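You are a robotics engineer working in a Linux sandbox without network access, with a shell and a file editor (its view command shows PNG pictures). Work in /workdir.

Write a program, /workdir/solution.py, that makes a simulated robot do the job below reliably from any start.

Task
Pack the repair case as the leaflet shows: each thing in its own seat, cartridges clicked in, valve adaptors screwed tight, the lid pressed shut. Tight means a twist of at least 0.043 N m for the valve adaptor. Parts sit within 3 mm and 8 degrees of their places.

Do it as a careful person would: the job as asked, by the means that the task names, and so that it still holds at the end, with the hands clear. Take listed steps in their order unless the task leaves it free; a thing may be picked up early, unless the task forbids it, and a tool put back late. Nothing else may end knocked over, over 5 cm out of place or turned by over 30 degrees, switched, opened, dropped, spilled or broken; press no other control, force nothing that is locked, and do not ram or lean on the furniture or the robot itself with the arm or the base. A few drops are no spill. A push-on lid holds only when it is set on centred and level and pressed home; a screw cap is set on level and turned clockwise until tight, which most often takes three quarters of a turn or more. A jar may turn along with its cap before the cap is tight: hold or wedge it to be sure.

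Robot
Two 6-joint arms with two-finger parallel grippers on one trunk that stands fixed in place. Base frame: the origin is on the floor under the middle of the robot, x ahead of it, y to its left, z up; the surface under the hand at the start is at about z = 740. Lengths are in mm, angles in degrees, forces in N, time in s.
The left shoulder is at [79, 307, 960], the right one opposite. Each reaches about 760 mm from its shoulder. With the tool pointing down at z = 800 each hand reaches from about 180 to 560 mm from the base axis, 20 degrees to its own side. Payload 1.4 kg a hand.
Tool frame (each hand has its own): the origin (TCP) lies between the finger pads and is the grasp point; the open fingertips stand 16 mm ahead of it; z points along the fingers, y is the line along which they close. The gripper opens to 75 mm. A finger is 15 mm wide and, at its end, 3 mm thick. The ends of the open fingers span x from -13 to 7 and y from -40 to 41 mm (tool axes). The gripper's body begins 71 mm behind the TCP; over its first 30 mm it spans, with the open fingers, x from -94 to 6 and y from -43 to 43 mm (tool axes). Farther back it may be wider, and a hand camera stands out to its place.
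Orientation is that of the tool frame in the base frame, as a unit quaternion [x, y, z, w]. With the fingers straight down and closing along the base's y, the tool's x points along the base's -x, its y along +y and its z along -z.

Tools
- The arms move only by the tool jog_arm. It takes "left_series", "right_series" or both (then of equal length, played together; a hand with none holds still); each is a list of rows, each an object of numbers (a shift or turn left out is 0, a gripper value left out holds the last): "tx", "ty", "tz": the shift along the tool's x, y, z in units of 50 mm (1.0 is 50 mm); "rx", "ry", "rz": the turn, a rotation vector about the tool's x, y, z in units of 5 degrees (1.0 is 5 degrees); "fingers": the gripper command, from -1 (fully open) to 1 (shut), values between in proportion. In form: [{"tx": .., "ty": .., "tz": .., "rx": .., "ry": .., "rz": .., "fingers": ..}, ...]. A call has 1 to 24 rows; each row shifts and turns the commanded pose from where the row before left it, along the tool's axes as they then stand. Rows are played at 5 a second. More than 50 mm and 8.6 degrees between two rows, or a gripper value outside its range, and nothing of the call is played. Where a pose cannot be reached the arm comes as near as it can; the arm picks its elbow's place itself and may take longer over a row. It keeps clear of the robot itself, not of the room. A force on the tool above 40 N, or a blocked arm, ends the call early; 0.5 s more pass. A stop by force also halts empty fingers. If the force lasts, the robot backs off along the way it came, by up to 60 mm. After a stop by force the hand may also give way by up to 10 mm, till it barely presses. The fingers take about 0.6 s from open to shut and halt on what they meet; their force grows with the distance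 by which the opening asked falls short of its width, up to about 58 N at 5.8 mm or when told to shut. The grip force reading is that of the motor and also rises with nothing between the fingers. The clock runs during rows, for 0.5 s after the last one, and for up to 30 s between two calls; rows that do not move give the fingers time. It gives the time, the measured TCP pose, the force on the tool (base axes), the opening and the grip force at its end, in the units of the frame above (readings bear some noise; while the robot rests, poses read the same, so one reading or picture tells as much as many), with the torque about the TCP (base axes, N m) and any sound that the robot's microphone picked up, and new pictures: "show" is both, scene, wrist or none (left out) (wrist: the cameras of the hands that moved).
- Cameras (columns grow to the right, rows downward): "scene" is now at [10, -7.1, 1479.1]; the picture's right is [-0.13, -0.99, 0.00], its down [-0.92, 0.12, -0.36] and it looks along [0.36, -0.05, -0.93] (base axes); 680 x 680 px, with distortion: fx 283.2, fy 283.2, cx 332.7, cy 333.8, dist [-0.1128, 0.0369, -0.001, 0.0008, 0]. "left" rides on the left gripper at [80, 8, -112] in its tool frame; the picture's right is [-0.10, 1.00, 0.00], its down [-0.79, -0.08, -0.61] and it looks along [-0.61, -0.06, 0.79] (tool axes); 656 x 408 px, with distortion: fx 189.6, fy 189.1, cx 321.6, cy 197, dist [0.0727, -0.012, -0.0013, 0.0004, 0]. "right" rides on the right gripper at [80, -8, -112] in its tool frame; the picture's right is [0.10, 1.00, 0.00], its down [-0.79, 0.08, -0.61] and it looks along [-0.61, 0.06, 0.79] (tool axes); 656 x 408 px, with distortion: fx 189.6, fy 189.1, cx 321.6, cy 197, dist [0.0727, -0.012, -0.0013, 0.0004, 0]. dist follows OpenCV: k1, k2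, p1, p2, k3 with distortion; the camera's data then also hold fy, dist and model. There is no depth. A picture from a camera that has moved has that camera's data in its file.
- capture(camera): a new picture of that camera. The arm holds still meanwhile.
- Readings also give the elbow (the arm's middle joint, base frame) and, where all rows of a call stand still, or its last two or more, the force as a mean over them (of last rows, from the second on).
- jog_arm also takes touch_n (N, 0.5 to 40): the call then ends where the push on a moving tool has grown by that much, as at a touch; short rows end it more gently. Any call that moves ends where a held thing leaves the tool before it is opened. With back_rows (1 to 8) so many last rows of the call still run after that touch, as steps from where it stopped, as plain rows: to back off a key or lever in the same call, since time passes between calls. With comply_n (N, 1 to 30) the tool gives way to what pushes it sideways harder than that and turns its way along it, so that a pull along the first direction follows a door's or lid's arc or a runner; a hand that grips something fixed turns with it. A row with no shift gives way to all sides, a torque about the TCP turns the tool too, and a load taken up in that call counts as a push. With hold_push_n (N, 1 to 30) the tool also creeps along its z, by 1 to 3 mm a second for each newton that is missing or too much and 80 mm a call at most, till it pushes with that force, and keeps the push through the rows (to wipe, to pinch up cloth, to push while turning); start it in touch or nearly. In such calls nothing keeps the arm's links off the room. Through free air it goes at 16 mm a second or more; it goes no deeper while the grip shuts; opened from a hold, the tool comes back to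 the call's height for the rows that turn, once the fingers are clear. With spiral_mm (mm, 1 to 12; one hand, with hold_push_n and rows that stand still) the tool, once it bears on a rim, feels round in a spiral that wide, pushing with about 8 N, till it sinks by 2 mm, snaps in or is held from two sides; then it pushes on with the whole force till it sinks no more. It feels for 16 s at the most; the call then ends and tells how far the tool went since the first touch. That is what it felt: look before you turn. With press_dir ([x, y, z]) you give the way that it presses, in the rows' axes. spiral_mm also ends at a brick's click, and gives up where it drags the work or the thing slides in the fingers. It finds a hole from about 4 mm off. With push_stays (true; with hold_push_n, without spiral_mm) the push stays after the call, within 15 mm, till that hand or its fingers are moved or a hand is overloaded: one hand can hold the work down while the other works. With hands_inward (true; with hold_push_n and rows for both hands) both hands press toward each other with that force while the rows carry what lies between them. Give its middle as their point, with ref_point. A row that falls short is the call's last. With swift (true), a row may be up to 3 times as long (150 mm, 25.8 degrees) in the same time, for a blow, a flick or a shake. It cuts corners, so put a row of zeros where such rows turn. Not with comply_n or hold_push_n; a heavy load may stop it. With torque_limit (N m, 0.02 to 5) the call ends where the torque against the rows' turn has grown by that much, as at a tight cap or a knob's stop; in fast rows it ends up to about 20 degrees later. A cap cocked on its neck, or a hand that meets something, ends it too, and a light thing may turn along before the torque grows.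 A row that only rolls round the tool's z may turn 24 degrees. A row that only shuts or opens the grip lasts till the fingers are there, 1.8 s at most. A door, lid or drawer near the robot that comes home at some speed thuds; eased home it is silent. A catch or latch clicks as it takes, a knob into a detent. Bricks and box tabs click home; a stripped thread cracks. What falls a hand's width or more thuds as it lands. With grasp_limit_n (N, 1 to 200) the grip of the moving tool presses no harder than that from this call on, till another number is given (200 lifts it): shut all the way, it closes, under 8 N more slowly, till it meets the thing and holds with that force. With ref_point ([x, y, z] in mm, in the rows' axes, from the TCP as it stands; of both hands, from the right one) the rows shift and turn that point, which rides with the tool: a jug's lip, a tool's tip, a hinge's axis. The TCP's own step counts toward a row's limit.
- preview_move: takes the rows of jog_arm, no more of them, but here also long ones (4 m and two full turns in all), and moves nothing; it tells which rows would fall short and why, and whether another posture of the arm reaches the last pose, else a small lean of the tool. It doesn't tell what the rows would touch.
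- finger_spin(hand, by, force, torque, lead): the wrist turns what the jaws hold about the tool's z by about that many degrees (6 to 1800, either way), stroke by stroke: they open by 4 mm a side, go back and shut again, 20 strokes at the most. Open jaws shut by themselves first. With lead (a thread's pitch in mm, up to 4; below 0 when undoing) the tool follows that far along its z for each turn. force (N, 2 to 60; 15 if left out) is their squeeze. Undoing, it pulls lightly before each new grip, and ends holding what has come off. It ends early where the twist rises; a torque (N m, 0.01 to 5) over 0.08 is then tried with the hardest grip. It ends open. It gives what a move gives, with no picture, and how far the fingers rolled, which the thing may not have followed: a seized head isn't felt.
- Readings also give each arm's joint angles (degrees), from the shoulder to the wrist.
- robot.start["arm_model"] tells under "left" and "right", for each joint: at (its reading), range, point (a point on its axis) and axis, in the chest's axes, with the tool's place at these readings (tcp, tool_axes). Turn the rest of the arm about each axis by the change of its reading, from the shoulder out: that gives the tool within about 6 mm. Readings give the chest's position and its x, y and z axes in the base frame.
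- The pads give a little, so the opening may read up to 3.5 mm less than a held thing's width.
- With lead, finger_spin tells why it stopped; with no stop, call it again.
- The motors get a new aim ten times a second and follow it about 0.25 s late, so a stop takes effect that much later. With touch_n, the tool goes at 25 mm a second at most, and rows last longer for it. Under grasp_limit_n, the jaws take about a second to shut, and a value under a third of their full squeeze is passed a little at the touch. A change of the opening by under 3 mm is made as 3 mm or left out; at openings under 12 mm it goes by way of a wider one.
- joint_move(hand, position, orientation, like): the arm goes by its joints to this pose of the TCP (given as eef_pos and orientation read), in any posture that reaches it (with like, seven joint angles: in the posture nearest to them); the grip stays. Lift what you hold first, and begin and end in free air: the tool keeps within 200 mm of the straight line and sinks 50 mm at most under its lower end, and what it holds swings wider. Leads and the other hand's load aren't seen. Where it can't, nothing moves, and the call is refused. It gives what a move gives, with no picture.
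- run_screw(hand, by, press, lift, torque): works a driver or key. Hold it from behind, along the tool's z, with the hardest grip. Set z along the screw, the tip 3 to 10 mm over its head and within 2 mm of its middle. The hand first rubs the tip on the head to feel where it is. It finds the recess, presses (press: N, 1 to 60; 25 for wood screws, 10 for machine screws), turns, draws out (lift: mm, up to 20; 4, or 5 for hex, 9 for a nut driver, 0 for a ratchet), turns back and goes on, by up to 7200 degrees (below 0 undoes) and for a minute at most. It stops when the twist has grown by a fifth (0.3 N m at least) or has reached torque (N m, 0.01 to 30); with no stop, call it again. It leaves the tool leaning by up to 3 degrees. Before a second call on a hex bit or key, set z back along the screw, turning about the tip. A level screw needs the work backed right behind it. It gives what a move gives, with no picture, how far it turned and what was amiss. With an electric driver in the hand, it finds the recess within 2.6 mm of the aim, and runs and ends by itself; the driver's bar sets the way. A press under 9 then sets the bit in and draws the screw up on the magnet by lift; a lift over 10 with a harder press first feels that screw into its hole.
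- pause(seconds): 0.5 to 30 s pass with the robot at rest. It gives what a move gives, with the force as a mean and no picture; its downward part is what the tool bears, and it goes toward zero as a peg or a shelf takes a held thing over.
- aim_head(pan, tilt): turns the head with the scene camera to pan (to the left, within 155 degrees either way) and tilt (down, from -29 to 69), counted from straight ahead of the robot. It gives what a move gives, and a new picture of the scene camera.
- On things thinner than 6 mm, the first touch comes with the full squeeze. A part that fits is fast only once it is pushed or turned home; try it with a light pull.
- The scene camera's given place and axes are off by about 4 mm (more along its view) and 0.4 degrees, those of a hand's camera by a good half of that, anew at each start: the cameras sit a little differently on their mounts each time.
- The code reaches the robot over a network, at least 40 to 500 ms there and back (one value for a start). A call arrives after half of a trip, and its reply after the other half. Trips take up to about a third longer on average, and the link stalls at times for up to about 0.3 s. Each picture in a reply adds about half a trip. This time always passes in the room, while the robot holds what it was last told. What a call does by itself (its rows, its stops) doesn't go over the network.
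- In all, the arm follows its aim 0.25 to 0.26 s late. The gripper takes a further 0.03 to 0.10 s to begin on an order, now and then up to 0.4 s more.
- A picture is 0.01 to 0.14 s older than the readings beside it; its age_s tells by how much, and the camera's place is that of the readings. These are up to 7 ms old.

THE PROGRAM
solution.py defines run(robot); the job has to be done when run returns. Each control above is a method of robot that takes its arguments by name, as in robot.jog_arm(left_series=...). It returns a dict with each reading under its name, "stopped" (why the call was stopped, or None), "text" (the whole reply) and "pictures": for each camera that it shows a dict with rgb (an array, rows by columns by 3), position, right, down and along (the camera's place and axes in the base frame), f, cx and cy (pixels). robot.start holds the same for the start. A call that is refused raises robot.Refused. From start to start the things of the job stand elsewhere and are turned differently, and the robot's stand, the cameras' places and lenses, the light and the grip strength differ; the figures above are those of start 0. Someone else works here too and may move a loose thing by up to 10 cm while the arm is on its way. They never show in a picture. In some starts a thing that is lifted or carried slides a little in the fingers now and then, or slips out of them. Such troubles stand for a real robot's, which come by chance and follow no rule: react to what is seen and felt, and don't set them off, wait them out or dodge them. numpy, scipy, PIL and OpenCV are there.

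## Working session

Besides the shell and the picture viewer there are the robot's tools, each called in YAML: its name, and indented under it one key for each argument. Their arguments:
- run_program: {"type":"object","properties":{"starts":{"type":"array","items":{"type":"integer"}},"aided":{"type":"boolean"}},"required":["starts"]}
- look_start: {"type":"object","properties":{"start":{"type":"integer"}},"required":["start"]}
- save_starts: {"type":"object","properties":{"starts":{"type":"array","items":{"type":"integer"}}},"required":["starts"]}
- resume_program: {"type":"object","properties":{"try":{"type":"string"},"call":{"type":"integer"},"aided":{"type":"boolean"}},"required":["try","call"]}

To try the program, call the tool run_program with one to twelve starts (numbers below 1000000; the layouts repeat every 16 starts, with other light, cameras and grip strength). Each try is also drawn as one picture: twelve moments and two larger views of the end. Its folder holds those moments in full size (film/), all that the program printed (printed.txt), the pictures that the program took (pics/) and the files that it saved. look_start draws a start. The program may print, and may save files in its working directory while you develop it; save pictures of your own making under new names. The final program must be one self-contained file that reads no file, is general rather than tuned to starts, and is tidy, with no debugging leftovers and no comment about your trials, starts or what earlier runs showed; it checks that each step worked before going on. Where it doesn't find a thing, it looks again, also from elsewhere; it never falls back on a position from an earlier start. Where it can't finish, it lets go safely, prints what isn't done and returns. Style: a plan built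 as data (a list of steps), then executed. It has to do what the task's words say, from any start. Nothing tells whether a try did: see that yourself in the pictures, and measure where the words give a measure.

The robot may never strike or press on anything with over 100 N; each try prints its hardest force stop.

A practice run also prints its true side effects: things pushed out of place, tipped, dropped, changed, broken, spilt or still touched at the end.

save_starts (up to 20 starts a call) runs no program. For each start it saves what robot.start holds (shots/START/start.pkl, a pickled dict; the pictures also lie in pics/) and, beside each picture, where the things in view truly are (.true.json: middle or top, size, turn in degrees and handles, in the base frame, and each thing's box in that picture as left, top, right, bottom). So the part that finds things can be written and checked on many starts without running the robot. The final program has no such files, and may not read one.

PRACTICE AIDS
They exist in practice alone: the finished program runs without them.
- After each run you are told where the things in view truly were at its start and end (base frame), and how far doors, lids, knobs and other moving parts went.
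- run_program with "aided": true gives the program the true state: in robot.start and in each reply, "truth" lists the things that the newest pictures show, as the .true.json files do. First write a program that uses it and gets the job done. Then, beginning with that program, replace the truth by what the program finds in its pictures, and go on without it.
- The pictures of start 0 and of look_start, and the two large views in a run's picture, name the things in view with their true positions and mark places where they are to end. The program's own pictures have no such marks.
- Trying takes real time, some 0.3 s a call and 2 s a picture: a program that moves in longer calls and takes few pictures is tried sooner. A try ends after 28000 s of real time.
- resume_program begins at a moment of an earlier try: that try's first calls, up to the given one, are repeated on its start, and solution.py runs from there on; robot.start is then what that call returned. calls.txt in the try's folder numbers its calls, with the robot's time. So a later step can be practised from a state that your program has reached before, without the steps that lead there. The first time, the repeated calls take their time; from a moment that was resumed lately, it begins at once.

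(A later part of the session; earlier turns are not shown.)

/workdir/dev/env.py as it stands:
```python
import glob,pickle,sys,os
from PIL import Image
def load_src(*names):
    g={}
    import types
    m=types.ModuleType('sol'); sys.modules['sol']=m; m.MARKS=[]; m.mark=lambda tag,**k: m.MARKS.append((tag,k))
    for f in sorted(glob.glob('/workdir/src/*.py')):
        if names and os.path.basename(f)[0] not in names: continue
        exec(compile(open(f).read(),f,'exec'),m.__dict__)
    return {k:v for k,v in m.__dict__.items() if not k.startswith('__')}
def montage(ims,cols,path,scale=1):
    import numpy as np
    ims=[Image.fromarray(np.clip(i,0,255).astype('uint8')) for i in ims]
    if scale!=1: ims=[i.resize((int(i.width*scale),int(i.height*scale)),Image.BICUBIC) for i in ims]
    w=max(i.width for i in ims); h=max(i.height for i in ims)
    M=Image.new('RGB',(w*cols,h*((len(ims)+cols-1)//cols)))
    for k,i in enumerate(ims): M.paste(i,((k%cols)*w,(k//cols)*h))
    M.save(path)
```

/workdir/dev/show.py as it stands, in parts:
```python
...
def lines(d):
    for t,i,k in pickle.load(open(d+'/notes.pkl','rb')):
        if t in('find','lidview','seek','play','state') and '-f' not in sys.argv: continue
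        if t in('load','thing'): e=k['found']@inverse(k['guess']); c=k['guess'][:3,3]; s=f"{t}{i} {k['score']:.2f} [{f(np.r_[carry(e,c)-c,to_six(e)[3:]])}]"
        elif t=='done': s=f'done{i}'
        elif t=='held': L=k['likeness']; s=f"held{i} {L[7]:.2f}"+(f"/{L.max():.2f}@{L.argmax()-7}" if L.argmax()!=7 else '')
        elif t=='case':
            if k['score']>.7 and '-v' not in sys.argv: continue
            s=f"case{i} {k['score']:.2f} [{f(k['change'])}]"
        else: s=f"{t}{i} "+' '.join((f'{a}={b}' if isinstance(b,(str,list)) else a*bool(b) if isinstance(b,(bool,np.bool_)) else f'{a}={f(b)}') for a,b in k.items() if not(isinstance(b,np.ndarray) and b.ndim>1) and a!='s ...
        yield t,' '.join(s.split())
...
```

```bash
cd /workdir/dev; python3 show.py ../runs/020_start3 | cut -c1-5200
```

```text
begin0 kind=look round | 
begin74 kind=bring the case near | goal74 change=-7.3 91 12.0 place=350 -30 | plan74 kind=cartridge cost=10.9 side=right tilt=.0 | thing79 0.64 [9.3 -.5 -.7 -.0 -.0 -.9] | touch82 rise=-.4 side=right elbow=113 lean=.2 | thing83 0.60 [-.9 1.4 -.6 -.0 -.0 -.0] | shut84 opening=21 off=-3.4 .3 tips=.1 | plan91 kind=brake pad cost=11.7 side=left tilt=7.5 | thing96 0.84 [7.9 -1.3 -3.2 .0 -.0 .3] | touch99 rise=1.8 side=left elbow=121 lean=7.6 | thing100 0.78 [.0 -.2 -.8 .0 -.0 -.6] | shut101 opening=10.1 off=-.2 -.0 tips=.1 | closed119 opening=2.2 off=-.5 -.9 1.0 | closed130 opening=2.2 off=.3 -.9 .5 | 
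begin134 kind=lay in green lever | plan134 kind=green lever cost=11.6 side=left direct tilt=23 | thing140 0.70 [4.9 -1.9 -1.4 -.0 .0 -.7] | touch143 rise=1.2 side=left elbow=50 lean=22 finely | thing144 0.68 [-.4 .2 .0 -.0 -.0 .1] | shut155 opening=6.8 off=11.8 -2.8 tips=6.9 | load158 0.66 [-.7 -.0 -.0 .0 -.3 -.0] | trial158 how=1.0 .0 .0 .0 | case161 0.49 [-.1 -2.6 1.5 -.8 .7 -.6] | held161 0.45 | over161 gap=10.8 change=.0 1.5 .0 -3.0 .2 -1.5 lean=.8 | held169 0.44 | over169 gap=12.1 change=.0 1.8 .0 -3.9 -.6 -.3 lean=1.0 | case172 0.69 [.0 .5 .1 .1 .0 -.1] | held172 0.44 | over172 gap=13.3 change=.0 1.8 .0 .2 -.3 .1 lean=1.0 | shoved175 depth=1.6 went=3.3 2.3 -1.0 past=1.2 .6 corner=1.0 1.0 | case177 0.70 [-.4 .3 -.5 .3 .1 -.3] | held177 0.21 | sunk177 elbow=75 lean=22 gaps=[np.float64(-4.2), np.float64(-3.8)] off=1.3 .3 .1 .0 -.2 .5 | IN177 | trial178 how=1.0 1.3 1.3 .0 | case180 0.70 [.1 .0 .2 -.3 -.2 .2] | held180 0.42 | over180 gap=10.4 change=.0 1.5 .0 -2.2 -1.2 -.0 lean=.8 | held189 0.48 | over189 gap=10.8 change=.0 1.5 .0 -.6 -.0 .0 lean=.7 | shoved196 depth=1.9 went=1.7 .7 -.3 past=-.3 -.9 corner=1.0 1.0 | held198 0.25 | sunk198 elbow=75 lean=21 gaps=[np.float64(-4.3), np.float64(-3.8)] off=-.1 -1.2 .1 .4 -.3 .5 | IN198 | trial199 how=1.0 -1.3 -1.3 .0 | case201 0.69 [.3 -.7 .7 -.2 -.1 .3] | held201 0.46 | over201 gap=12.4 change=.0 1.7 .0 -2.1 1.3 -.0 lean=.0 | case206 0.70 [.3 -.2 -.3 -.0 -.0 .1] | held206 0.52 | over206 gap=13.2 change=.0 1.7 .0 .1 .1 .0 lean=.0 | shoved208 depth=1.5 went=4.0 2.6 -.9 past=2.4 1.1 corner=1.0 1.0 | held210 0.24 | sunk210 elbow=75 lean=21 gaps=[np.float64(-4.3), np.float64(-3.8)] off=2.6 1.5 .1 .3 -.3 .5 | IN210 | trial211 how=1.0 1.3 -1.3 .5 | held213 0.46 | over213 gap=13.3 change=.0 1.9 .0 -3.2 -.9 -.1 lean=.8 | case219 0.70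 [.1 -.1 .0 -.0 -.0 -.0] | held219 0.46 | over219 gap=14.1 change=.0 1.9 .0 -.0 -.0 -.1 lean=.8 | shoved221 depth=2.5 went=2.1 2.6 -.8 past=.4 1.2 corner=1.0 1.0 | held223 0.26 | sunk223 elbow=75 lean=22 gaps=[np.float64(-4.2), np.float64(-3.8)] off=.0 1.5 .1 .2 -.2 .3 | IN223 | trial224 how=1.0 -1.3 1.3 -.5 | case226 0.69 [.6 -.6 .3 -.3 -.1 .3] | held226 0.47 | over226 gap=14.5 change=.0 2.0 .0 -2.0 1.0 .1 lean=.3 | case228 0.70 [-.1 .3 .0 -.0 -.0 -.0] | held228 0.42 | over228 gap=15.2 change=.0 2.0 .0 -.0 -.3 .2 lean=.3 | shoved234 depth=2.2 went=1.8 1.0 -.5 past=.5 -1.1 corner=1.0 1.0 | held236 0.25 | sunk236 elbow=75 lean=21 gaps=[np.float64(-4.4), np.float64(-3.6)] off=2.6 -1.5 .1 .5 -.4 .6 | IN236 | held239 0.41 | over239 gap=10.5 change=.0 1.6 .0 -3.8 1.4 -.1 lean=.7 | case247 0.69 [-.0 .0 .2 -.0 .0 .1] | held247 0.46 | over247 gap=12.4 change=.0 1.7 .0 .3 -.0 -.0 lean=.5 | shoved262 depth=.8 went=4.2 5.0 -2.1 past=.5 .6 corner=1.0 1.0 | held264 0.27 | sunk264 elbow=74 lean=21 gaps=[np.float64(-4.5), np.float64(-3.5)] off=1.3 .1 .1 .6 -.5 .5 | packed267 side=left kind=green lever score=.4 off=2.5 .6 2.1 | 
begin267 kind=lay in yellow lever | plan267 kind=yellow lever cost=17.1 side=left direct tilt=38 | thing270 0.84 [5.4 -2.1 -1.0 -.0 .0 1.6] | touch273 rise=.5 side=left elbow=57 lean=37 finely | thing274 0.77 [-.0 -.6 -.5 -.0 -.0 -.2] | shut286 opening=6.8 off=18.6 .9 tips=7.3 | load289 0.73 [1.1 -.9 -.4 -.1 .1 -.4] | trial289 how=.0 .0 .0 .0 | held292 0.78 | over292 gap=11.8 change=.0 1.7 .0 -2.9 -.5 -.2 lean=.1 | case301 0.69 [.3 -.2 -.0 .0 -.1 .1] | held301 0.75 | over301 gap=13.0 change=.0 1.7 .0 -.4 .5 -.1 lean=.1 | held305 0.57 | sunk305 elbow=105 lean=38 gaps=[np.float64(-4.8), np.float64(-4.3)] off=-.1 .4 -.5 .0 -.3 -.1 | IN305 | trial306 how=.0 .0 .0 .0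 | held308 0.80 | over308 gap=12.2 change=.0 1.8 .0 -3.1 -.1 -.1 lean=.2 | case317 0.69 [-.1 .4 -.1 .1 -.1 .0] | held317 0.77 | over317 gap=13.0 change=.0 1.8 .0 -.4 -.5 .1 lean=.3 | held326 0.24/0.43@-1 | sunk326 elbow=105 lean=38 gaps=[np.float64(-3.5), np.float64(-3.0)] off=-.1 .6 .8 .3 .2 -.3 | load330 0.74 [.4 -.9 -.2 -1.0 -.5 -.1] | OUT330 why=s not go into its seat | trial330 how=.0 .0 .0 .0 | held333 0.79 | over333 gap=11.7 change=.0 1.6 .0 -2.3 -.1 -.5 lean=.4 | case342 0.69 [.3 -.8 -.1 .0 -.1 .2] | held342 0.76 | over342 gap=12.5 change=.0 1.7 .0 -.4 .1 .3 lean=.4 | held349 0.52 | sunk349 elbow=105 lean=37 gaps=[np.float64(-4.2), np.float64(-3.5)] off=.2 .4 .3 -.2 -.4 -.2 | IN349 | trial350 how=1.0 .0 .0 .7 | held352 0.67 | over352 gap=8.6 change=.0 1.2 .0 .9 -2.5 -.2 lean=1.0 | case361 0.68 [.6 -.7 -.1 -.1 -.2 .1] | held361 0.68 | over361 gap=8.3 change=.0 1.2 .0 -.3 .5 -.2 lean=1.0 | shoved377 depth=2.9 went=1.5 -.2 -.7 past=.2 -.3 corner=1.0 1.0 | held379 0.43 | sunk379 elbow=104 lean=37 gaps=[np.float64(-4.8), np.float64(-3.5)] off=.4 -.0 -.1 .2 -.7 -.5 | IN379 | trial380 how=1.0 .0 .0 -.7 | case382 0.69 [-.1 .4 .3 -.1 -.1 -.2] | held382 0.56 | over382 gap=12.1 change=.0 1.9 .0 -2.4 .1 -.7 lean=.3 | case391 0.68 [.4 -.5 .0 .0 -.1 .1] | held391 0.66 | over391 gap=13.5 change=.0 1.9 .0 .1 .7 .0 lean=.3 | shoved399 depth=1.7 went=3.7 1.9 -2.1 past=1.6 .7 corner=1.0 1.0 | held401 0.28 | sunk401 elbow=104 lean=37 gaps=[np.float64(-4.8), np.float64(-3.5)] off=1.2 -.3 -.0 .6 -.6 .4 | IN401 | case404 0.68 [-.2 1.1 .1 -.1 -.2 -.2] | held404 0.59 | over404 gap=10.1 change=.0 1.4 .0 1.1 -2.0 -.0 lean=.9 | case413 0.69 [-.3 .5 .1 -.0 .0 -.0] | held413 0.57 | over413 gap=9.2 change=.0 1.3 .0 -.4 -.5 -.1 lean=.8 | shoved426 depth=3.3 went=1.4 .6 -.7 past=.7 -.7 corner=1.0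 1.0 | held428 0.34 | sunk428 elbow=104 lean=37 gaps=[np.float64(-5.1), np.float64(-3.7)] off=.7 -.2 -.3 .4 -.7 .1 | packed431 side=left kind=yellow lever score=.6 off=.3 -.3 -.4 | 
begin431 kind=lay in blue lever | plan431 kind=blue lever cost=15.2 side=left tilt=15.0 | thing434 0.74 [4.2 -2.9 -1.3 .0 .0 -1.3] | touch437 rise=1.6 side=left elbow=127 lean=15.9 | thing438 0.72 [-.4 -.4 3.3 .0 -.0 -.2] | shut443 opening=15.1 off=.8 -.2 tips=-.0 | plan451 kind=blue lever cost=3.1 side=left direct tilt=7.5 | thing455 0.78 [1.7 .3 1.2 .0 .0 -.4] | touch458 rise=-.2 side=left elbow=131 lean=7.4 finely | thing459 0.70 [-.8 1.3 1.0 .0 .0 .2] | shut465 opening=6.8 off=.6 2.1 tips=7.0 | load468 0.75 [.4 .6 1.0 -.1 .2 -.1] | trial468 how=.0 .0 .0 .0 | held471 0.64 | over471 gap=10.8 change=.0 1.5 .0 -.9 2.1 .0 lean=.4 | held475 0.66 | over475 gap=10.8 change=.0 1.5 .0 .4 .7 -.0 lean=.5 | held482 0.65 | over482 gap=11.3 change=.0 1.6 .0 .1 -.3 .0 lean=.3 | held485 0.58 | sunk485 elbow=63 lean=7.4 gaps=[np.float64(-4.4), np.float64(-3.8)] off=.8 .2 .0 -.3 -.3 .0 | IN485 | trial486 how=.0 .0 .0 .0 | held488 0.65 | over488 gap=14.8 change=.0 2.0 .0 -2.7 -.1 .1 lean=.4 | held494 0.65 | over494 gap=14.0 change=.0 2.0 .0 .3 1.3 .1 lean=.5 | held501 0.65 | over501 gap=16.4 change=.0 2.3 .0 .0 -.5 .1 lean=.3 | held505 0.56 | sunk505 elbow=63 lean=7.5 gaps=[np.float64(-1.3), np.float64(-0.9)] off=1.0 .6 3.0 -.2 -.2 -.1 | OUT506 why=s not go into its seat | held508 0.62 | over508 gap=10.7 change=.0 1.6 .0 -.2 .2 -.0 lean=.7 | shoved510 depth=1.8 went=1.6 2.0 -.0 past=.4 .1 corner=1.0 1.0 | held512 0.61 | sunk512 elbow=62 lean=7.3 gaps=[np.float64(-4.4), np.float64(-3.5)] off=.6 -.0 .1 .2 -.4 .3 | packed515 side=left kind=blue lever score=.5 off=1.2 .2 .5 | 
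begin515 kind=screw on valve adaptor 1 | plan515 kind=valve adaptor cost=22 side=right tilt=30 | thing521 0.77 [8.2 -.9 -5.8 .0 -.0 -2.5] | touch524 rise=-2.0 side=right elbow=134 lean=29 | thing525 0.67 [.1 1.6 -8.4 .0 -.0 -1.0] | shut530 opening=13.7 off=-6.3 3.8 tips=4.0 | plan538 kind=valve adaptor cost=1.4 side=left direct tilt=.0 | thing543 0.76 [-1.3 -7.3 -3.3 -.0 -.0 .0] | touch546 rise=1.4 side=left elbow=127 lean=.4 finely | thing547 0.83 [-1.9 .0 2.4 .0 -.0 .0] | shut552 opening=13.7 off=.4 .2 tips=3.0 | load555 0.61 [.8 .3 -.0 -.7 -2.5 -.0] | held557 0.76 | over557 gap=13.9 change=.0 2.4 .0 2.9 .2 .0 lean=.4 | held562 0.78 | over562 gap=13.7 change=.0 2.4 .0 .2 -.3 .0 lean=.3 | held566 0.65 | sunk566 elbow=105 lean=2.5 gaps=[np.float64(-5.2), np.float64(-5.0)] off=.3 .3 -.4 .8 -.2 .1 | twist569 by=195 roll=-179 stopped=None tips=15.3 opening=13.7 drift=2.0 .5 .1 moment=1.0 | height574 z=12.6 score=60 side=left kind=valve adaptor | closed584 opening=13.7 off=-1.2 .2 -.8 | twist586 by=225 roll=-212 stopped=None tips=13.5 opening=13.7 drift=-.5 .1 -.2 moment=2.0 | height591 z=11.8 score=74 side=left kind=valve adaptor | closed604 opening=.0 off=1.8 -4.3 16.6 | trouble604 why=the fingers missed the valve adaptor on its stud | follow608 score=.8 change=1.4 7.3 .1 -.0 .0 -.4 | height633 z=9.8 score=46 side=left kind=valve adaptor | closed639 opening=13.7 off=.1 1.0 1.0 | twist641 by=225 roll=-211 stopped=None tips=14.6 opening=13.7 drift=.1 .4 -.2 moment=4.0 | height646 z=11.2 score=66 side=left kind=valve adaptor | closed661 opening=.0 off=1.5 -4.6 16.6 | trouble661 why=the fingers missed the valve adaptor on its stud | follow665 score=.8 change=1.4 6.9 .1 -.0 .0 -.5 | 
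begin684 kind=press on lid | plan684 kind=lid cost=2.9 side=right direct tilt=7.5 | thing688 0.89 [10.4 -1.8 -2.6 -.0 -.0 1.4] | touch691 rise=-4.0 side=right elbow=65 lean=8.2 finely | thing692 0.85 [4.2 1.1 -5.0 -.0 .0 .2] | shut696 opening=13.7 off=.2 .2 tips=36 | load699 0.84 [2.2 -1.3 -2.7 -.8 .4 -.2] | trial699 how=1.0 .0 .0 .0 | case702 0.44 [2.7 -11.1 -8.6 -3.9 -1.3 .6] | OUT702 why=se is not where it was | trial702 how=.0 .0 .0 .0 | case704 0.65 [-1.8 -8.3 .5 .3 -.1 .2] | held704 -0.19/0.34@-3 | over704 gap=19.8 change=.0 4.7 .0 -2.8 5.9 -.8 lean=2.8 rough | case707 0.68 [.6 1.0 -.2 -.6 -.0 -.1] | held707 -0.26/0.41@-3 | over707 gap=6.5 change=.0 1.3 .0 .4 -.6 -.0 lean=.9 | case714 0.69 [.3 .2 .2 -.0 .1 -.0] | held714 -0.26/0.49@-3 | over714 gap=6.4 change=.0 1.3 .0 .2 -.3 .0 lean=.9 | held717 -0.19/0.38@-3 | sunk717 elbow=85 lean=6.8 gaps=[np.float64(2.1), np.float64(5.7)] off=-1.6 4.9 12.3 1.1 -.1 -.1 | OUT718 why=s not go into its seat | trial718 how=1.0 1.3 1.3 .0 | case720 0.69 [.5 -.3 .7 -.3 -.0 .3] | held720 -0.21/0.30@-2 | over720 gap=17.6 change=.0 4.2 .0 1.8 .3 -.3 lean=.3 | held723 -0.21/0.30@-2 | over723 gap=18.5 change=.0 4.2 .0 -.1 -.2 -.0 lean=.4 | shoved733 depth=1.8 went=.8 .7 .7 past=-1.2 -1.6 corner=1.0 -1.0 | held735 -0.23/0.40@-2 | sunk735 elbow=85 lean=6.7 gaps=[np.float64(-0.1), np.float64(1.6)] off=-2.8 -1.0 9.2 .1 -.3 .2 | OUT736 why=s not go into its seat | trial736 how=1.0 -1.3 -1.3 .0 | case738 0.69 [1.4 .7 .5 -.3 -.0 .3] | held738 -0.18/0.31@-2 | over738 gap=18.9 change=.0 4.4 .0 -.8 -.2 -.2 lean=.3 | case742 0.69 [-.3 -.2 .2 .1 .1 -.1] | held742 -0.16/0.30@-2 | over742 gap=17.9 change=.0 4.4 .0 .1 .4 -.0 lean=.4 | shoved746 depth=2.7 went=1.0 .8 1.0 past=.5 -.6 corner=1.0 -1.0 | case748 0.68 [-.8 .7 -.2 -.0 .2 -.2] | held748 -0.25/0.37@-2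 | sunk748 elbow=85 lean=7.0 gaps=[np.float64(-2.9), np.float64(-2.3)] off=-1.6 2.3 5.8 .1 .0 .1 | IN748 | trial749 how=1.0 .0 .0 .3 | case751 0.69 [.2 -.1 .2 -.0 -.3 .1] | held751 -0.15/0.26@-2 | over751 gap=20.0 change=.0 4.6 .0 .4 .4 -.2 lean=.3 | shoved766 depth=2.4 went=.3 1.2 .5 past=-1.7 -1.1 corner=1.0 -1.0 | case768 0.65 [.2 1.2 -.3 .2 .1 -.1] | held768 -0.19/0.34@-3 | sunk768 elbow=85 lean=6.7 gaps=[np.float64(-3.4), np.float64(-2.2)] off=-2.7 .8 5.6 .0 -.2 -.1 | IN768 | trial769 how=1.0 .0 .0 -.3 | case771 0.67 [-.4 -.9 .4 -.3 .0 -.0] | held771 -0.21/0.32@-2 | over771 gap=18.1 change=.0 4.4 .0 .1 1.4 -.0 lean=.1 | case777 0.70 [-.5 -.1 -.1 .1 -.0 -.1] | held777 -0.18/0.32@-2 | over777 gap=18.6 change=.0 4.4 .0 .1 .3 .0 lean=.2 | shoved780 depth=3.5 went=.4 .7 .2 past=-.8 .2 corner=1.0 -1.0 | case782 0.64 [-.6 .3 -.4 .3 -.2 -.2] | held782 -0.17/0.32@-7 | sunk782 elbow=86 lean=6.6 gaps=[np.float64(-4.2), np.float64(-1.7)] off=-2.6 1.1 5.5 .4 -.3 .2 | OUT783 why=s not go into its seat | trial783 how=.0 .0 .0 .0 | case785 0.65 [.5 .6 .4 -.5 .3 .1] | held785 -0.16/0.31@-2 | over785 gap=18.4 change=.0 4.4 .0 1.7 -1.7 -.3 lean=1.1 rough | case789 0.66 [1.1 .5 -.5 .1 -.1 .1] | held789 -0.13/0.28@-2 | over789 gap=7.5 change=.0 1.7 .0 -.3 -.7 -.2 lean=.2 | case794 0.65 [-.7 -.5 -.2 -.4 .1 -.3] | held794 -0.23/0.31@-2 | over794 gap=7.6 change=.0 1.7 .0 -.3 .5 .1 lean=.5 | held803 -0.17/0.32@-2 | sunk803 elbow=86 lean=7.0 gaps=[np.float64(0.5), np.float64(5.1)] off=-2.7 4.7 11.2 1.5 .1 .0 | OUT804 why=s not go into its seat | case806 0.70 [.3 -.7 .7 -.5 .1 .1] | held806 -0.14/0.26@-2 | over806 gap=17.5 change=.0 4.3 .0 .9 .1 -.0 lean=.3 | held813 -0.15/0.30@-2 | over813 gap=17.9 change=.0 4.3 .0 .1 .0 -.0 lean=.3 | shoved818 depth=2.8 went=.5 .3 .3 past=-1.2 -.5 corner=1.0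 -1.0 | case820 0.69 [-.6 .8 -.2 -.1 .4 -.3] | held820 -0.18/0.33@-2 | sunk820 elbow=86 lean=7.2 gaps=[np.float64(-3.7), np.float64(-2.5)] off=-2.7 1.1 5.3 -.0 .2 .3 | case827 0.58 [.4 .7 -.2 -.0 .0 .0] | packed827 side=right kind=lid score=.9 off=-4.4 -.5 -3.4 | 
begin827 kind=stand clear | 
```

```bash
cd /workdir/dev; python3 - <<'E'
s=open('show.py').read()
s=s.replace("        if t in('load','thing'):","        if '-q' in sys.argv and (t in('over','thing','touch','load','shut') or t=='held' and k['likeness'][7]>max(.1,k['likeness'].max()-.12) or t=='case' and k['score']>.6): continue\n        if t in('load','thing'):")
s=s.replace("f'{a}={b}' if isinstance(b,(str,list))","f'{a}={b}' if isinstance(b,str) or isinstance(b,list) and a!='gaps'")
s=s.replace("and a!='sways')","and a not in('sways','side'if t!='plan' else '','kind' if t in('height','packed') else ''))")
open('show.py','w').write(s)
E
for s in 6 8; do echo "== $s"; python3 show.py ../runs/020_start$s -q bring lever lid | sed 's/held[0-9]* -[^|]*| //g' | cut -c1-2600; done
```

```text
== 6

begin74 kind=bring the case near | goal74 change=-34 147 .0 place=395 150 | plan74 kind=spoke key cost=9.6 side=left tilt=.0 | plan89 kind=glue pot cost=10.2 side=left tilt=.0 | plan104 kind=patch tin cost=10.1 side=left tilt=.0 | plan121 kind=chalk cost=11.1 side=left tilt=.0 | closed145 opening=2.1 off=-.2 -.8 1.5 | closed157 opening=2.1 off=.2 -.4 .8 | closed169 opening=2.1 off=-.5 -1.0 .5 | closed179 opening=2.1 off=.7 .3 .6 | trouble183 why=the case does not come near | follow188 score=.8 change=3.2 -1.9 .1 .0 -.1 -.2 | goal207 change=-2.2 51 -.0 place=410 180 | closed214 opening=2.1 off=.6 .0 .6 | 
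begin218 kind=lay in green lever | plan218 kind=green lever cost=8.5 side=left direct tilt=23 | trial239 how=1.0 .0 .0 .0 | shoved246 depth=2.3 went=2.2 2.2 -.6 past=.9 .7 corner=-1.0 1.0 | sunk248 elbow=139 lean=21 gaps=-5.1 -3.6 off=-1.7 .5 -.2 .0 .8 -.1 | IN248 | trial249 how=1.0 1.3 1.3 .0 | shoved258 depth=1.8 went=1.8 2.0 -.6 past=.6 .1 corner=-1.0 1.0 | sunk260 elbow=139 lean=21 gaps=-5.3 -3.3 off=-2.9 -1.0 -.2 -.2 1.1 -.3 | IN260 | trial261 how=1.0 -1.3 -1.3 .0 | shoved274 depth=1.8 went=1.9 3.1 -.9 past=.9 1.2 corner=-1.0 1.0 | sunk276 elbow=139 lean=22 gaps=-4.9 -4.0 off=-.2 1.7 -.3 -.1 .5 .2 | IN276 | trial277 how=1.0 1.3 -1.3 .5 | shoved286 depth=2.1 went=2.8 3.8 -1.0 past=2.2 1.9 corner=-1.0 1.0 | sunk288 elbow=139 lean=21 gaps=-5.1 -3.7 off=-2.8 1.4 -.3 -.2 .7 .1 | IN288 | trial289 how=1.0 -1.3 1.3 -.5 | shoved302 depth=2.1 went=1.5 1.1 -.6 past=.6 -.4 corner=-1.0 1.0 | sunk304 elbow=140 lean=22 gaps=-5.1 -3.9 off=-.3 -1.1 -.4 -.3 .6 .4 | IN304 | shoved323 depth=2.4 went=1.4 2.6 -.7 past=.1 .7 corner=-1.0 1.0 | sunk325 elbow=140 lean=22 gaps=-5.1 -3.9 off=-1.5 .4 -.4 -.3 .6 -.1 | packed328 score=.5 off=-1.8 .5 1.1 | 
begin328 kind=lay in yellow lever | pull328 kind=yellow lever cost=10.4 tilt=.0 way=85 -31 elbow=137 | plan328 kind=spoke key cost=9.8 side=left tilt=.0 | plan348 kind=glue pot cost=10.3 side=left tilt=.0 | pin371 rise=-3.5 joints=-21 16.5 137 22 91 44 | pin373 rise=-.4 joints=-21 17.7 137 23 91 43 | rest376 off=2.4 .7 1.1 kind=yellow lever score=1.0 | pulled379 off=-1.7 3.1 -4.8 kind=yellow lever score=1.0 | plan382 kind=yellow lever cost=1.7 side=left direct tilt=.0 | trial399 how=.0 .0 .0 .0 | sunk407 elbow=117 lean=1.2 gaps=-5.1 -3.5 off=-.9 .2 -.2 -.8 .8 -.3 | IN407 | trial408 how=.0 .0 .0 .0 | sunk419 elbow=117 lean=.7 gaps=-3.2 -2.0 off=-.7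 -.2 1.5 -.3 .6 .2 | OUT420 why=s not go into its seat | trial420 how=.0 .0 .0 .0 | held432 0.25/0.43@-1 | sunk432 elbow=117 lean=.3 gaps=-2.5 -2.2 off=1.6 -.1 1.7 -.3 -.1 .1 | OUT435 why=s not go into its seat | trial435 how=1.0 .0 .0 .7 | shoved445 depth=1.5 went=3.1 3.0 .3 past=2.2 1.2 corner=-1.0 1.0 | sunk447 elbow=118 lean=.7 gaps=-5.5 -4.6 off=-1.0 .0 -.9 -.5 .4 -.0 | IN447 | trial448 how=1.0 .0 .0 -.7 | shoved460 depth=2.4 went=2.5 2.0 .7 past=1.7 .2 corner=-1.0 1.0 | sunk462 elbow=118 lean=.6 gaps=-5.4 -4.6 off=-1.0 .2 -.9 -.5 .4 .2 | IN462 | shoved471 depth=2.2 went=2.3 2.2 .4 past=2.0 .5 corner=-1.0 1.0 | sunk473 elbow=118 lean=.6 gaps=-5.5 -4.6 off=-1.0 .2 -.9 -.4 .4 .3 | packed476 score=.7 off=-.9 .1 -2.1 | 
begin476 kind=lay in blue lever | plan476 kind=blue lever cost=1.6 side=left direct tilt=.0 | trial498 how=.0 .0 .0 .0 | sunk504 elbow=118 lean=1.2 gaps=-5.9 -5.0 off=-.9 .1 -1.3 -1.0 .4 -.1 | IN504 | trial505 how=.0 .0 .0 .0 | sunk512 elbow=118 lean=.8 gaps=-5.6 -5.1 off=-.9 .3 -1.3 .2 .3 -.0 | IN512 | shoved527 depth=2.1 went=2.9 2.3 .4 past=2.1 .8 corner=-1.0 1.0 | sunk529 elbow=118 lean=.8 gaps=-6.0 -5.3 off=-1.0 .6 -1.5 -.4 .3 .1 | packed532 score=.5 off=-1.4 .4 -.3 | 
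begin917 kind=press on lid | plan917 kind=lid cost=22 side=right direct tilt=37 | trial931 how=1.0 .0 .0 .0 | shoved945 depth=3.1 went=.5 1.6 .2 past=-.7 1.3 corner=1.0 1.0 | sunk947 elbow=51 lean=39 gaps=-5.4 -3.2 off=.8 -.4 4.1 .0 .4 -.1 | IN947 | trial948 how=.0 .0 .0 .0 | sunk968 elbow=51 lean=39 gaps=1.4 2.5 off=-.1 -1.5 10.3 -.1 .2 .2 | OUT969 why=s not go into its seat | trial969 how=1.0 1.3 1.3 .0 | shoved988 depth=2.7 went=2.2 .3 3.3 past=1.2 -.2 corner=1.0 1.0 | sunk990 elbow=52 lean=39 gaps=-5.0 -4.4 off=-.3 -1.6 3.7 .0 .1 -.1 | IN990 | trial991 how=1.0 -1.3 -1.3 .0 | shoved1021 depth=3.2 went=1.8 2.1 .3 past=.5 1.5 corner=1.0 1.0 | sunk1023 elbow=51 lean=39 gaps=-5.5 -3.9 off=1.9 1.4 3.7 .4 .1 -.3 | IN1023 | trial1024 how=1.0 .0 .0 .3 | shoved1039 depth=3.8 went=3.2 .2 3.2 past=1.5 1.3 corner=1.0 1.0 | sunk1041 elbow=53 lean=39 gaps=-5.2 -4.4 off=.8 -.1 3.6 .1 .1 -.6 | IN1041 | trial1042 how=1.0 .0 .0 -.3 | shoved1081 depth=2.8 went=3.3 1.6 1.6 past=2.2 .6 corner=1.0 1.0 | sunk1083 elbow=53 lean=39 gaps=-5.4 -4.2 off=1.0 .0 3.6 .3 .1 -.0 | IN1083 | trial1084 how=.0 .0 .0 .0 | sunk1100 elbow=53 lean=39 gaps=-5.2 -4.1 off=.5 -.0 3.7 .3 -.0 -.2 | IN1100 | shoved1129 depth=3.0 went=3.4 1.5 .9 past=1.2 1.1 corner=1.0 1.0 | sunk1131 elbow=54 lean=39 gaps=-5.4 -4.1 off=.9 .0 3.6 .3 .1 -.2 | packed1140 score=.9 off=.9 -.2 1.8 | 
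== 8

begin52 kind=bring the case near | goal52 change=-29 -67 -.0 place=380 -60 | plan52 kind=patch tin cost=9.2 side=left tilt=.0 | plan70 kind=spoke key cost=9.2 side=right tilt=.0 | closed100 opening=2.1 off=-.1 -.5 .7 | case102 0.32 [2.7 -5.0 -.7 -1.4 .3 -2.7] | trouble102 why=the case is not where it was | follow106 score=.4 change=5.3 31 .0 -.0 .0 -4.7 | goal106 change=-26 -55 -12.0 place=365 -30 | plan106 kind=patch tin cost=9.3 side=left tilt=.0 | closed130 opening=2.1 off=1.0 -.1 -.0 | case132 0.33 [-5.6 1.4 -5.9 -3.7 1.2 1.1] | trouble132 why=the case is not where it was | follow136 score=.9 change=-2.7 24 .0 -.0 .1 -2.2 | 
begin136 kind=lay in green lever | plan136 kind=green lever cost=13.4 side=left direct tilt=30 | trial159 how=1.0 .0 .0 .0 | shoved175 depth=2.2 went=1.7 2.2 .5 past=-.2 .2 corner=-1.0 -1.0 | sunk177 elbow=65 lean=29 gaps=-4.8 -4.5 off=-.3 .7 -.6 -.0 -.2 -.1 | IN177 | trial178 how=1.0 1.3 1.3 .0 | shoved193 depth=1.9 went=4.6 4.4 1.8 past=2.8 2.9 corner=-1.0 -1.0 | held195 0.07/0.21@6 | sunk195 elbow=66 lean=29 gaps=-3.3 -2.9 off=-3.2 -.3 1.0 .3 -.2 .4 | OUT199 why=s not go into its seat | trial199 how=1.0 -1.3 -1.3 .0 | shoved215 depth=1.6 went=3.4 3.1 1.3 past=1.4 2.1 corner=-1.0 -1.0 | sunk217 elbow=67 lean=29 gaps=.2 .5 off=-2.3 -1.3 4.4 -.1 .2 -.1 | OUT221 why=s not go into its seat | trial221 how=1.0 1.3 -1.3 .5 | shoved230 depth=1.6 went=4.2 1.7 1.9 past=2.7 -.2 corner=-1.0 -1.0 | sunk232 elbow=65 lean=29 gaps=-3.4 -3.1 off=-1.8 1.7 .8 .1 -.1 .0 | OUT236 why=s not go into its seat | trial236 how=1.0 -1.3 1.3 -.5 | shoved253 depth=2.2 went=4.5 7.1 1.1 past=2.4 5.1 corner=-1.0 -1.0 | sunk255 elbow=67 lean=30 gaps=-.0 .9 off=-3.2 -5.6 4.5 -.3 .5 -.1 | OUT259 why=s not go into its seat | shoved273 depth=2.1 went=2.3 1.7 1.1 past=.3 .2 corner=-1.0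 -1.0 | sunk275 elbow=65 lean=29 gaps=-4.8 -4.6 off=-.3 .3 -.6 -.1 .1 -.2 | packed278 score=.5 off=2.1 -1.5 2.3 | 
begin278 kind=lay in yellow lever | plan278 kind=yellow lever cost=3.3 side=left direct tilt=.0 | trial295 how=.0 .0 .0 .0 | sunk308 elbow=55 lean=.4 gaps=-2.4 -1.0 off=-1.0 -.6 2.4 .1 .8 .1 | OUT309 why=s not go into its seat | trial309 how=.0 .0 .0 .0 | sunk316 elbow=55 lean=.3 gaps=-5.5 -4.4 off=-.3 -.8 -.9 -.4 .6 -.0 | IN316 | trial317 how=.0 .0 .0 .0 | sunk324 elbow=55 lean=.0 gaps=-5.3 -4.4 off=-.2 -.6 -.8 -.1 .5 -.1 | IN324 | trial325 how=1.0 .0 .0 .7 | shoved337 depth=1.8 went=4.5 1.9 1.7 past=2.2 .5 corner=-1.0 -1.0 | sunk339 elbow=58 lean=.9 gaps=-2.2 -.8 off=-1.4 -.6 2.6 .8 .7 -.4 | OUT340 why=s not go into its seat | trial340 how=1.0 .0 .0 -.7 | shoved358 depth=1.8 went=5.7 5.7 1.7 past=3.4 3.9 corner=-1.0 -1.0 | sunk360 elbow=59 lean=.7 gaps=-.5 .0 off=-5.0 -5.4 3.9 -.0 -.3 .2 | OUT361 why=s not go into its seat | shoved369 depth=1.8 went=4.9 6.3 1.0 past=3.2 5.3 corner=-1.0 -1.0 | sunk371 elbow=60 lean=.6 gaps=-.5 -.2 off=-4.9 -8.6 3.8 -.3 -.1 .7 | shoved388 depth=1.8 went=4.9 3.2 1.6 past=3.0 2.2 corner=-1.0 -1.0 | sunk390 elbow=58 lean=.7 gaps=.1 .2 off=-3.5 -3.4 4.2 .4 -.0 .3 | shoved401 depth=2.4 went=4.1 1.5 1.7 past=1.5 1.0 corner=-1.0 -1.0 | sunk403 elbow=57 lean=.7 gaps=-5.1 -5.0 off=-.9 .0 -.9 .3 .0 .1 | packed406 score=.6 off=-.7 -.4 -2.3 | 
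begin406 kind=lay in blue lever | plan406 kind=blue lever cost=32 side=left direct tilt=.0 | trial428 how=.0 .0 .0 .0 | sunk458 elbow=26 lean=.4 gaps=.1 .5 off=.1 4.0 4.4 .5 -.2 -.0 | OUT459 why=s not go into its seat | trial459 how=.0 .0 .0 .0 | OUT459 why=its seat as it is held | trouble459 why=the blue lever cannot get to its seat as it is held | follow469 score=.9 change=.2 -3.5 .0 -.1 .0 -.4 | plan469 kind=blue lever cost=28 side=left direct tilt=7.5 | shoved501 depth=2.2 went=3.4 1.2 -.4 past=1.1 .7 corner=-1.0 -1.0 | sunk503 elbow=32 lean=7.0 gaps=-3.9 -3.8 off=-.7 -.0 .3 .4 .0 .1 | packed506 score=.4 off=.3 -.5 1.9 | 
begin716 kind=press on lid | plan716 kind=lid cost=7.5 side=right direct tilt=23 | trial735 how=1.0 .0 .0 .0 | held738 0.36/0.50@1 | held746 0.32/0.49@1 | held749 0.40/0.53@1 | shoved761 depth=5.2 went=-.1 2.6 .7 past=-2.2 1.3 corner=-1.0 1.0 | sunk763 elbow=104 lean=21 gaps=-7.0 -5.8 off=3.6 -.6 2.0 .1 .2 -.1 | IN763 | trial764 how=.0 .0 .0 .0 | held773 0.39/0.54@1 | sunk773 elbow=105 lean=22 gaps=-2.4 1.2 off=2.9 -4.0 7.8 -.9 -.2 -.2 | OUT774 why=s not go into its seat | trial774 how=1.0 1.3 1.3 .0 | held776 0.31/0.47@1 | held778 0.32/0.49@1 | shoved782 depth=3.4 went=-.4 1.9 .6 past=-1.4 .8 corner=-1.0 1.0 | sunk784 elbow=105 lean=22 gaps=-6.5 -6.0 off=2.6 -2.0 2.1 .1 -.1 -.2 | IN784 | trial785 how=1.0 -1.3 -1.3 .0 | held787 0.29/0.48@1 | held794 0.29/0.49@1 | shoved799 depth=3.0 went=-.2 4.5 1.2 past=-4.4 2.7 corner=-1.0 1.0 | sunk801 elbow=105 lean=22 gaps=-7.0 -5.8 off=5.0 .7 2.0 .2 .1 -.1 | IN801 | trial802 how=1.0 .0 .0 .3 | held804 0.38/0.50@1 | shoved823 depth=4.2 went=-.2 3.8 1.0 past=-3.0 1.6 corner=-1.0 1.0 | sunk825 elbow=105 lean=21 gaps=-7.3 -5.5 off=3.5 -.5 2.0 .2 .3 -.4 | IN825 | trial826 how=1.0 .0 .0 -.3 | shoved836 depth=2.9 went=-.2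 2.7 .7 past=-2.0 1.4 corner=-1.0 1.0 | sunk838 elbow=106 lean=22 gaps=-7.0 -5.9 off=3.6 -.9 1.9 -.1 .1 -.0 | IN838 | trial839 how=.0 .0 .0 .0 | sunk848 elbow=106 lean=22 gaps=-6.7 -6.1 off=2.8 -.7 2.0 -.2 .0 -.1 | IN848 | held855 0.33/0.49@1 | held859 0.31/0.47@1 | shoved863 depth=2.9 went=-.3 3.5 .8 past=-2.4 2.3 corner=-1.0 1.0 | sunk865 elbow=106 lean=22 gaps=-6.9 -6.0 off=3.7 -.9 2.0 -.1 .1 -.2 | packed876 score=.9 off=4.4 -.5 -2.3 | 
```

```bash
cd /workdir/dev; for s in 12; do echo "== $s"; python3 show.py ../runs/020_start$s -q lever lid | sed 's/held[0-9]* -[^|]*| //g; s/elbow=[0-9]* lean=[0-9.]* //g' | cut -c1-3600; done
```

```text
== 12

begin90 kind=lay in green lever | plan90 kind=green lever cost=1.8 side=left direct tilt=.0 | trial113 how=1.0 .0 .0 .0 | shoved143 depth=1.7 went=1.8 2.8 -.1 past=.5 .9 corner=-1.0 -1.0 | sunk145 gaps=-5.1 -4.5 off=-.8 .0 -.7 -.4 .3 .7 | IN145 | trial146 how=1.0 1.3 1.3 .0 | OUT158 why=r has left the fingers | trouble158 why=the green lever has left the fingers | follow163 score=.9 change=-1.5 -7.8 .0 -.0 .0 .5 | trouble183 why=the green lever does not show | follow187 score=.9 change=.0 .0 .0 -.0 .0 .0 | 
begin206 kind=lay in yellow lever | plan206 kind=yellow lever cost=1.6 side=left direct tilt=.0 | trial224 how=.0 .0 .0 .0 | sunk243 gaps=-1.6 -.6 off=.9 1.6 3.0 -.2 -.5 -.1 | OUT244 why=s not go into its seat | trial244 how=.0 .0 .0 .0 | sunk250 gaps=-1.7 -1.4 off=.1 1.6 2.6 .1 -.2 -.2 | OUT251 why=s not go into its seat | trial251 how=.0 .0 .0 .0 | sunk276 gaps=-1.5 -1.3 off=.5 1.7 2.7 .5 .0 .0 | OUT277 why=s not go into its seat | trial277 how=1.0 .0 .0 .7 | shoved298 depth=2.2 went=.5 -.0 .2 past=-1.6 -2.4 corner=-1.0 -1.0 | sunk300 gaps=-1.5 -.1 off=.5 2.4 3.3 .0 .8 -.1 | OUT301 why=s not go into its seat | trial301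 how=1.0 .0 .0 -.7 | shoved312 depth=1.4 went=.5 .2 .3 past=-.4 -2.2 corner=-1.0 -1.0 | sunk314 gaps=-2.1 -1.1 off=-.6 1.1 2.5 .2 .5 .5 | OUT315 why=s not go into its seat | shoved331 depth=2.3 went=.9 .1 .2 past=-.1 -1.8 corner=-1.0 -1.0 | sunk333 gaps=-1.2 -.3 off=-.7 2.3 3.4 -.2 .5 .6 | shoved350 depth=1.5 went=.4 .5 .1 past=-1.1 -1.2 corner=-1.0 -1.0 | sunk352 gaps=-1.1 -.2 off=.2 2.4 3.4 -.0 .5 .4 | shoved373 depth=1.6 went=.7 .0 .2 past=-2.4 -1.4 corner=-1.0 -1.0 | sunk375 gaps=-1.5 .0 off=.4 2.3 3.4 -.2 .8 .9 | shoved406 depth=1.1 went=1.3 .0 -.3 past=2.3 -2.9 corner=-1.0 -1.0 | sunk408 gaps=-1.7 -.5 off=-.9 2.1 3.0 .3 .6 -.9 | shoved439 depth=1.1 went=.2 1.0 .2 past=-.6 -1.4 corner=-1.0 -1.0 | sunk441 gaps=-1.8 .0 off=-.9 2.4 3.2 -.4 1.0 1.0 | shoved467 depth=1.3 went=.3 .4 .3 past=-.6 -1.4 corner=-1.0 -1.0 | sunk469 gaps=-2.2 -.8 off=-.9 1.2 2.6 -.2 .8 -.2 | shoved492 depth=1.4 went=.6 .2 .3 past=-4.1 -1.5 corner=-1.0 -1.0 | sunk494 gaps=-1.4 .3 off=2.9 2.9 3.5 .3 .9 1.3 | shoved509 depth=1.6 went=.3 .5 -.2 past=.4 -2.5 corner=-1.0 -1.0 | sunk511 gaps=-2.0 -.5 off=-.8 1.7 2.9 .2 .9 -.8 | trouble512 why=the yellow lever does not go into its seat | follow522 score=.8 change=-.3 -7.3 .0 -.0 .0 .5 | plan541 kind=yellow lever cost=8.6 side=left direct tilt=.0 | shoved581 depth=2.5 went=.3 1.3 .2 past=-.5 -2.1 corner=-1.0 -1.0 | sunk583 gaps=-1.2 .0 off=-.7 2.5 3.5 -.2 .6 .6 | shoved601 depth=1.3 went=-.2 .8 .4 past=-1.0 -1.8 corner=-1.0 -1.0 | sunk603 gaps=-1.3 .2 off=-.8 2.1 3.6 -.3 .8 .3 | shoved635 depth=1.3 went=.4 .4 .0 past=-3.4 -1.2 corner=-1.0 -1.0 | sunk637 gaps=-3.9 -2.3 off=.6 1.0 1.0 -.2 .8 .2 | packed640 score=.7 off=.6 1.0 -2.4 | 
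begin640 kind=lay in blue lever | plan640 kind=blue lever cost=11.9 side=left tilt=.0 | plan661 kind=blue lever cost=3.5 side=left direct tilt=7.5 | trial680 how=.0 .0 .0 .0 | sunk690 gaps=-5.8 -5.0 off=-.5 .1 -1.3 .3 .4 -.1 | IN690 | trial691 how=.0 .0 .0 .0 | sunk700 gaps=-5.4 -4.8 off=-.3 -.0 -1.0 .1 .3 -.1 | IN700 | shoved722 depth=1.4 went=2.9 2.6 .0 past=1.5 .4 corner=-1.0 -1.0 | sunk724 gaps=-5.6 -5.3 off=-.9 .1 -1.4 -.5 .1 .5 | packed727 score=.5 off=-.6 -.4 -1.7 | 
begin1071 kind=press on lid | plan1071 kind=lid cost=15.3 side=right direct tilt=38 | trial1084 how=1.0 .0 .0 .0 | held1088 0.03/0.14@-6 | OUT1178 why= brought over its seat | trial1178 how=.0 .0 .0 .0 | sunk1185 gaps=.5 4.2 off=-2.5 5.1 10.7 1.3 .0 .2 | OUT1186 why=s not go into its seat | trial1186 how=1.0 1.3 1.3 .0 | shoved1210 depth=2.6 went=2.5 2.1 .6 past=-2.2 -3.4 corner=1.0 -1.0 | held1212 0.00/0.21@-4 | sunk1212 gaps=-.4 8.9 off=-4.9 4.3 12.7 -.5 1.6 .2 | OUT1213 why=s not go into its seat | trial1213 how=1.0 -1.3 -1.3 .0 | shoved1235 depth=4.7 went=.9 .4 .1 past=-1.3 -.6 corner=1.0 -1.0 | held1237 0.03/0.15@-5 | sunk1237 gaps=-4.8 1.2 off=-2.0 1.8 6.6 -.9 .7 -.0 | OUT1238 why=s not go into its seat | trial1238 how=1.0 .0 .0 .3 | held1240 0.18/0.31@-4 | shoved1250 depth=3.9 went=-.2 .1 .0 past=-1.9 -.3 corner=1.0 -1.0 | sunk1252 gaps=-5.7 1.8 off=-3.5 .2 6.5 -1.0 .9 -.1 | OUT1253 why=s not go into its seat | trial1253 how=1.0 .0 .0 -.3 | held1255 0.07/0.29@-3 | held1260 0.08/0.29@-4 | shoved1263 depth=4.2 went=.5 .0 -.0 past=-1.5 .4 corner=1.0 -1.0 | held1265 0.09/0.13@-3 | sunk1265 gaps=-5.3 1.1 off=-3.6 .5 6.3 -.8 .8 .2 | OUT1266 why=s not go into its seat | trial1266 how=.0 .0 .0 .0 | held1268 0.02/0.24@-3 | held1276 0.07/0.28@-3 | held1280 0.08/0.20@-3 | sunk1280 gaps=-1.2 6.5 off=-3.8 4.7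 11.0 1.3 .8 .1 | OUT1281 why=s not go into its seat | held1283 0.03/0.32@-3 | held1292 0.05/0.28@-3 | shoved1303 depth=3.0 went=.0 .0 .1 past=-2.3 .5 corner=1.0 -1.0 | sunk1305 gaps=-5.3 .8 off=-3.5 .5 6.2 -.9 .7 -.1 | shoved1319 depth=3.5 went=.1 .3 -.1 past=-1.7 .0 corner=1.0 -1.0 | held1321 0.07/0.13@-3 | sunk1321 gaps=-5.9 1.1 off=-3.8 .5 6.0 -1.0 .8 .0 | shoved1338 depth=3.3 went=-.1 -.0 -.1 past=-2.3 -.9 corner=1.0 -1.0 | held1340 0.09/0.11@-5 | sunk1340 gaps=-5.2 .2 off=-3.5 .4 5.9 -.9 .6 .1 | held1352 0.02/0.30@-3 | shoved1356 depth=3.1 went=.1 .1 -.1 past=-2.2 1.0 corner=1.0 -1.0 | held1358 0.01/0.11@-3 | sunk1358 gaps=-5.5 .3 off=-3.8 .6 5.8 -.7 .8 -.2 | shoved1372 depth=4.0 went=.4 -.2 -.1 past=-1.6 -1.9 corner=1.0 -1.0 | held1374 0.08/0.13@-4 | sunk1374 gaps=-6.4 1.0 off=-3.6 .1 5.7 -1.3 .7 .3 | shoved1388 depth=4.3 went=.2 .0 .1 past=-1.9 1.7 corner=1.0 -1.0 | sunk1390 gaps=-5.5 .1 off=-3.9 .8 5.7 -.4 .9 -.2 | shoved1408 depth=3.2 went=.0 .0 .1 past=1.1 -1.3 corner=1.0 -1.0 | sunk1410 gaps=-3.7 4.4 off=.8 -1.0 8.8 -1.3 .9 -.1 | shoved1425 depth=4.0 went=.1 .2 .2 past=-5.3 2.0 corner=1.0 -1.0 | sunk1427 gaps=-6.1 .1 off=-3.9 .4 5.4 -.9 .7 -.5 | trouble1428 why=the lid does not go into its seat | follow1439 score=.9 change=1.4 -8.8 -.0 -.0 .0 .1 | plan1458 kind=lid cost=23 side=right direct tilt=38 | shoved1527 depth=3.1 went=.1 .2 .1 past=-1.0 .3 corner=1.0 -1.0 | sunk1529 gaps=-5.2 2.2 off=-3.6 .4 6.9 -1.0 .9 .1 | held1531 0.08/0.31@-4 | held1538 0.12/0.34@-4 | held1540 0.11/0.27@-4 | shoved1543 depth=3.3 went=.0 .1 .0 past=-1.8 .0 corner=1.0 -1.0 | held1545 0.03/0.18@-4 | sunk1545 gaps=-5.1 2.0 off=-3.6 .5 6.8 -.9 .9 .1 | held1547 0.19/0.33@-4 | held1551 0.18/0.32@-4 | held1556 0.07/0.29@-4 | shoved1561 depth=3.2 went=.0 .1 .0 past=-1.9 .1 corner=1.0 -1.0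 | held1563 0.03/0.17@-4 | sunk1563 gaps=-4.8 1.4 off=-3.6 .4 6.7 -.8 .8 .2 | held1565 0.15/0.31@-4 | held1568 0.12/0.30@-4 | shoved1570 depth=4.1 went=.2 .2 .1 past=-1.8 .4 corner=1.0 -1.0 | held1572 0.06/0.18@-4 | sunk1572 gaps=-5.4 1.8 off=-3.8 .5 6.6 -.9 1.0 .1 | shoved1581 depth=3.1 went=-.2 .3 -.0 past=-1.9 -1.6 corner=1.0 -1.0 | sunk1583 gaps=-5.2 1.4 off=-3.7 .4 6.5 -.9 .8 .3 | held1585 0.18/0.32@-4 | held1590 0.16/0.30@-4 | shoved1594 depth=3.8 went=.5 -.2 -.1 pa
```

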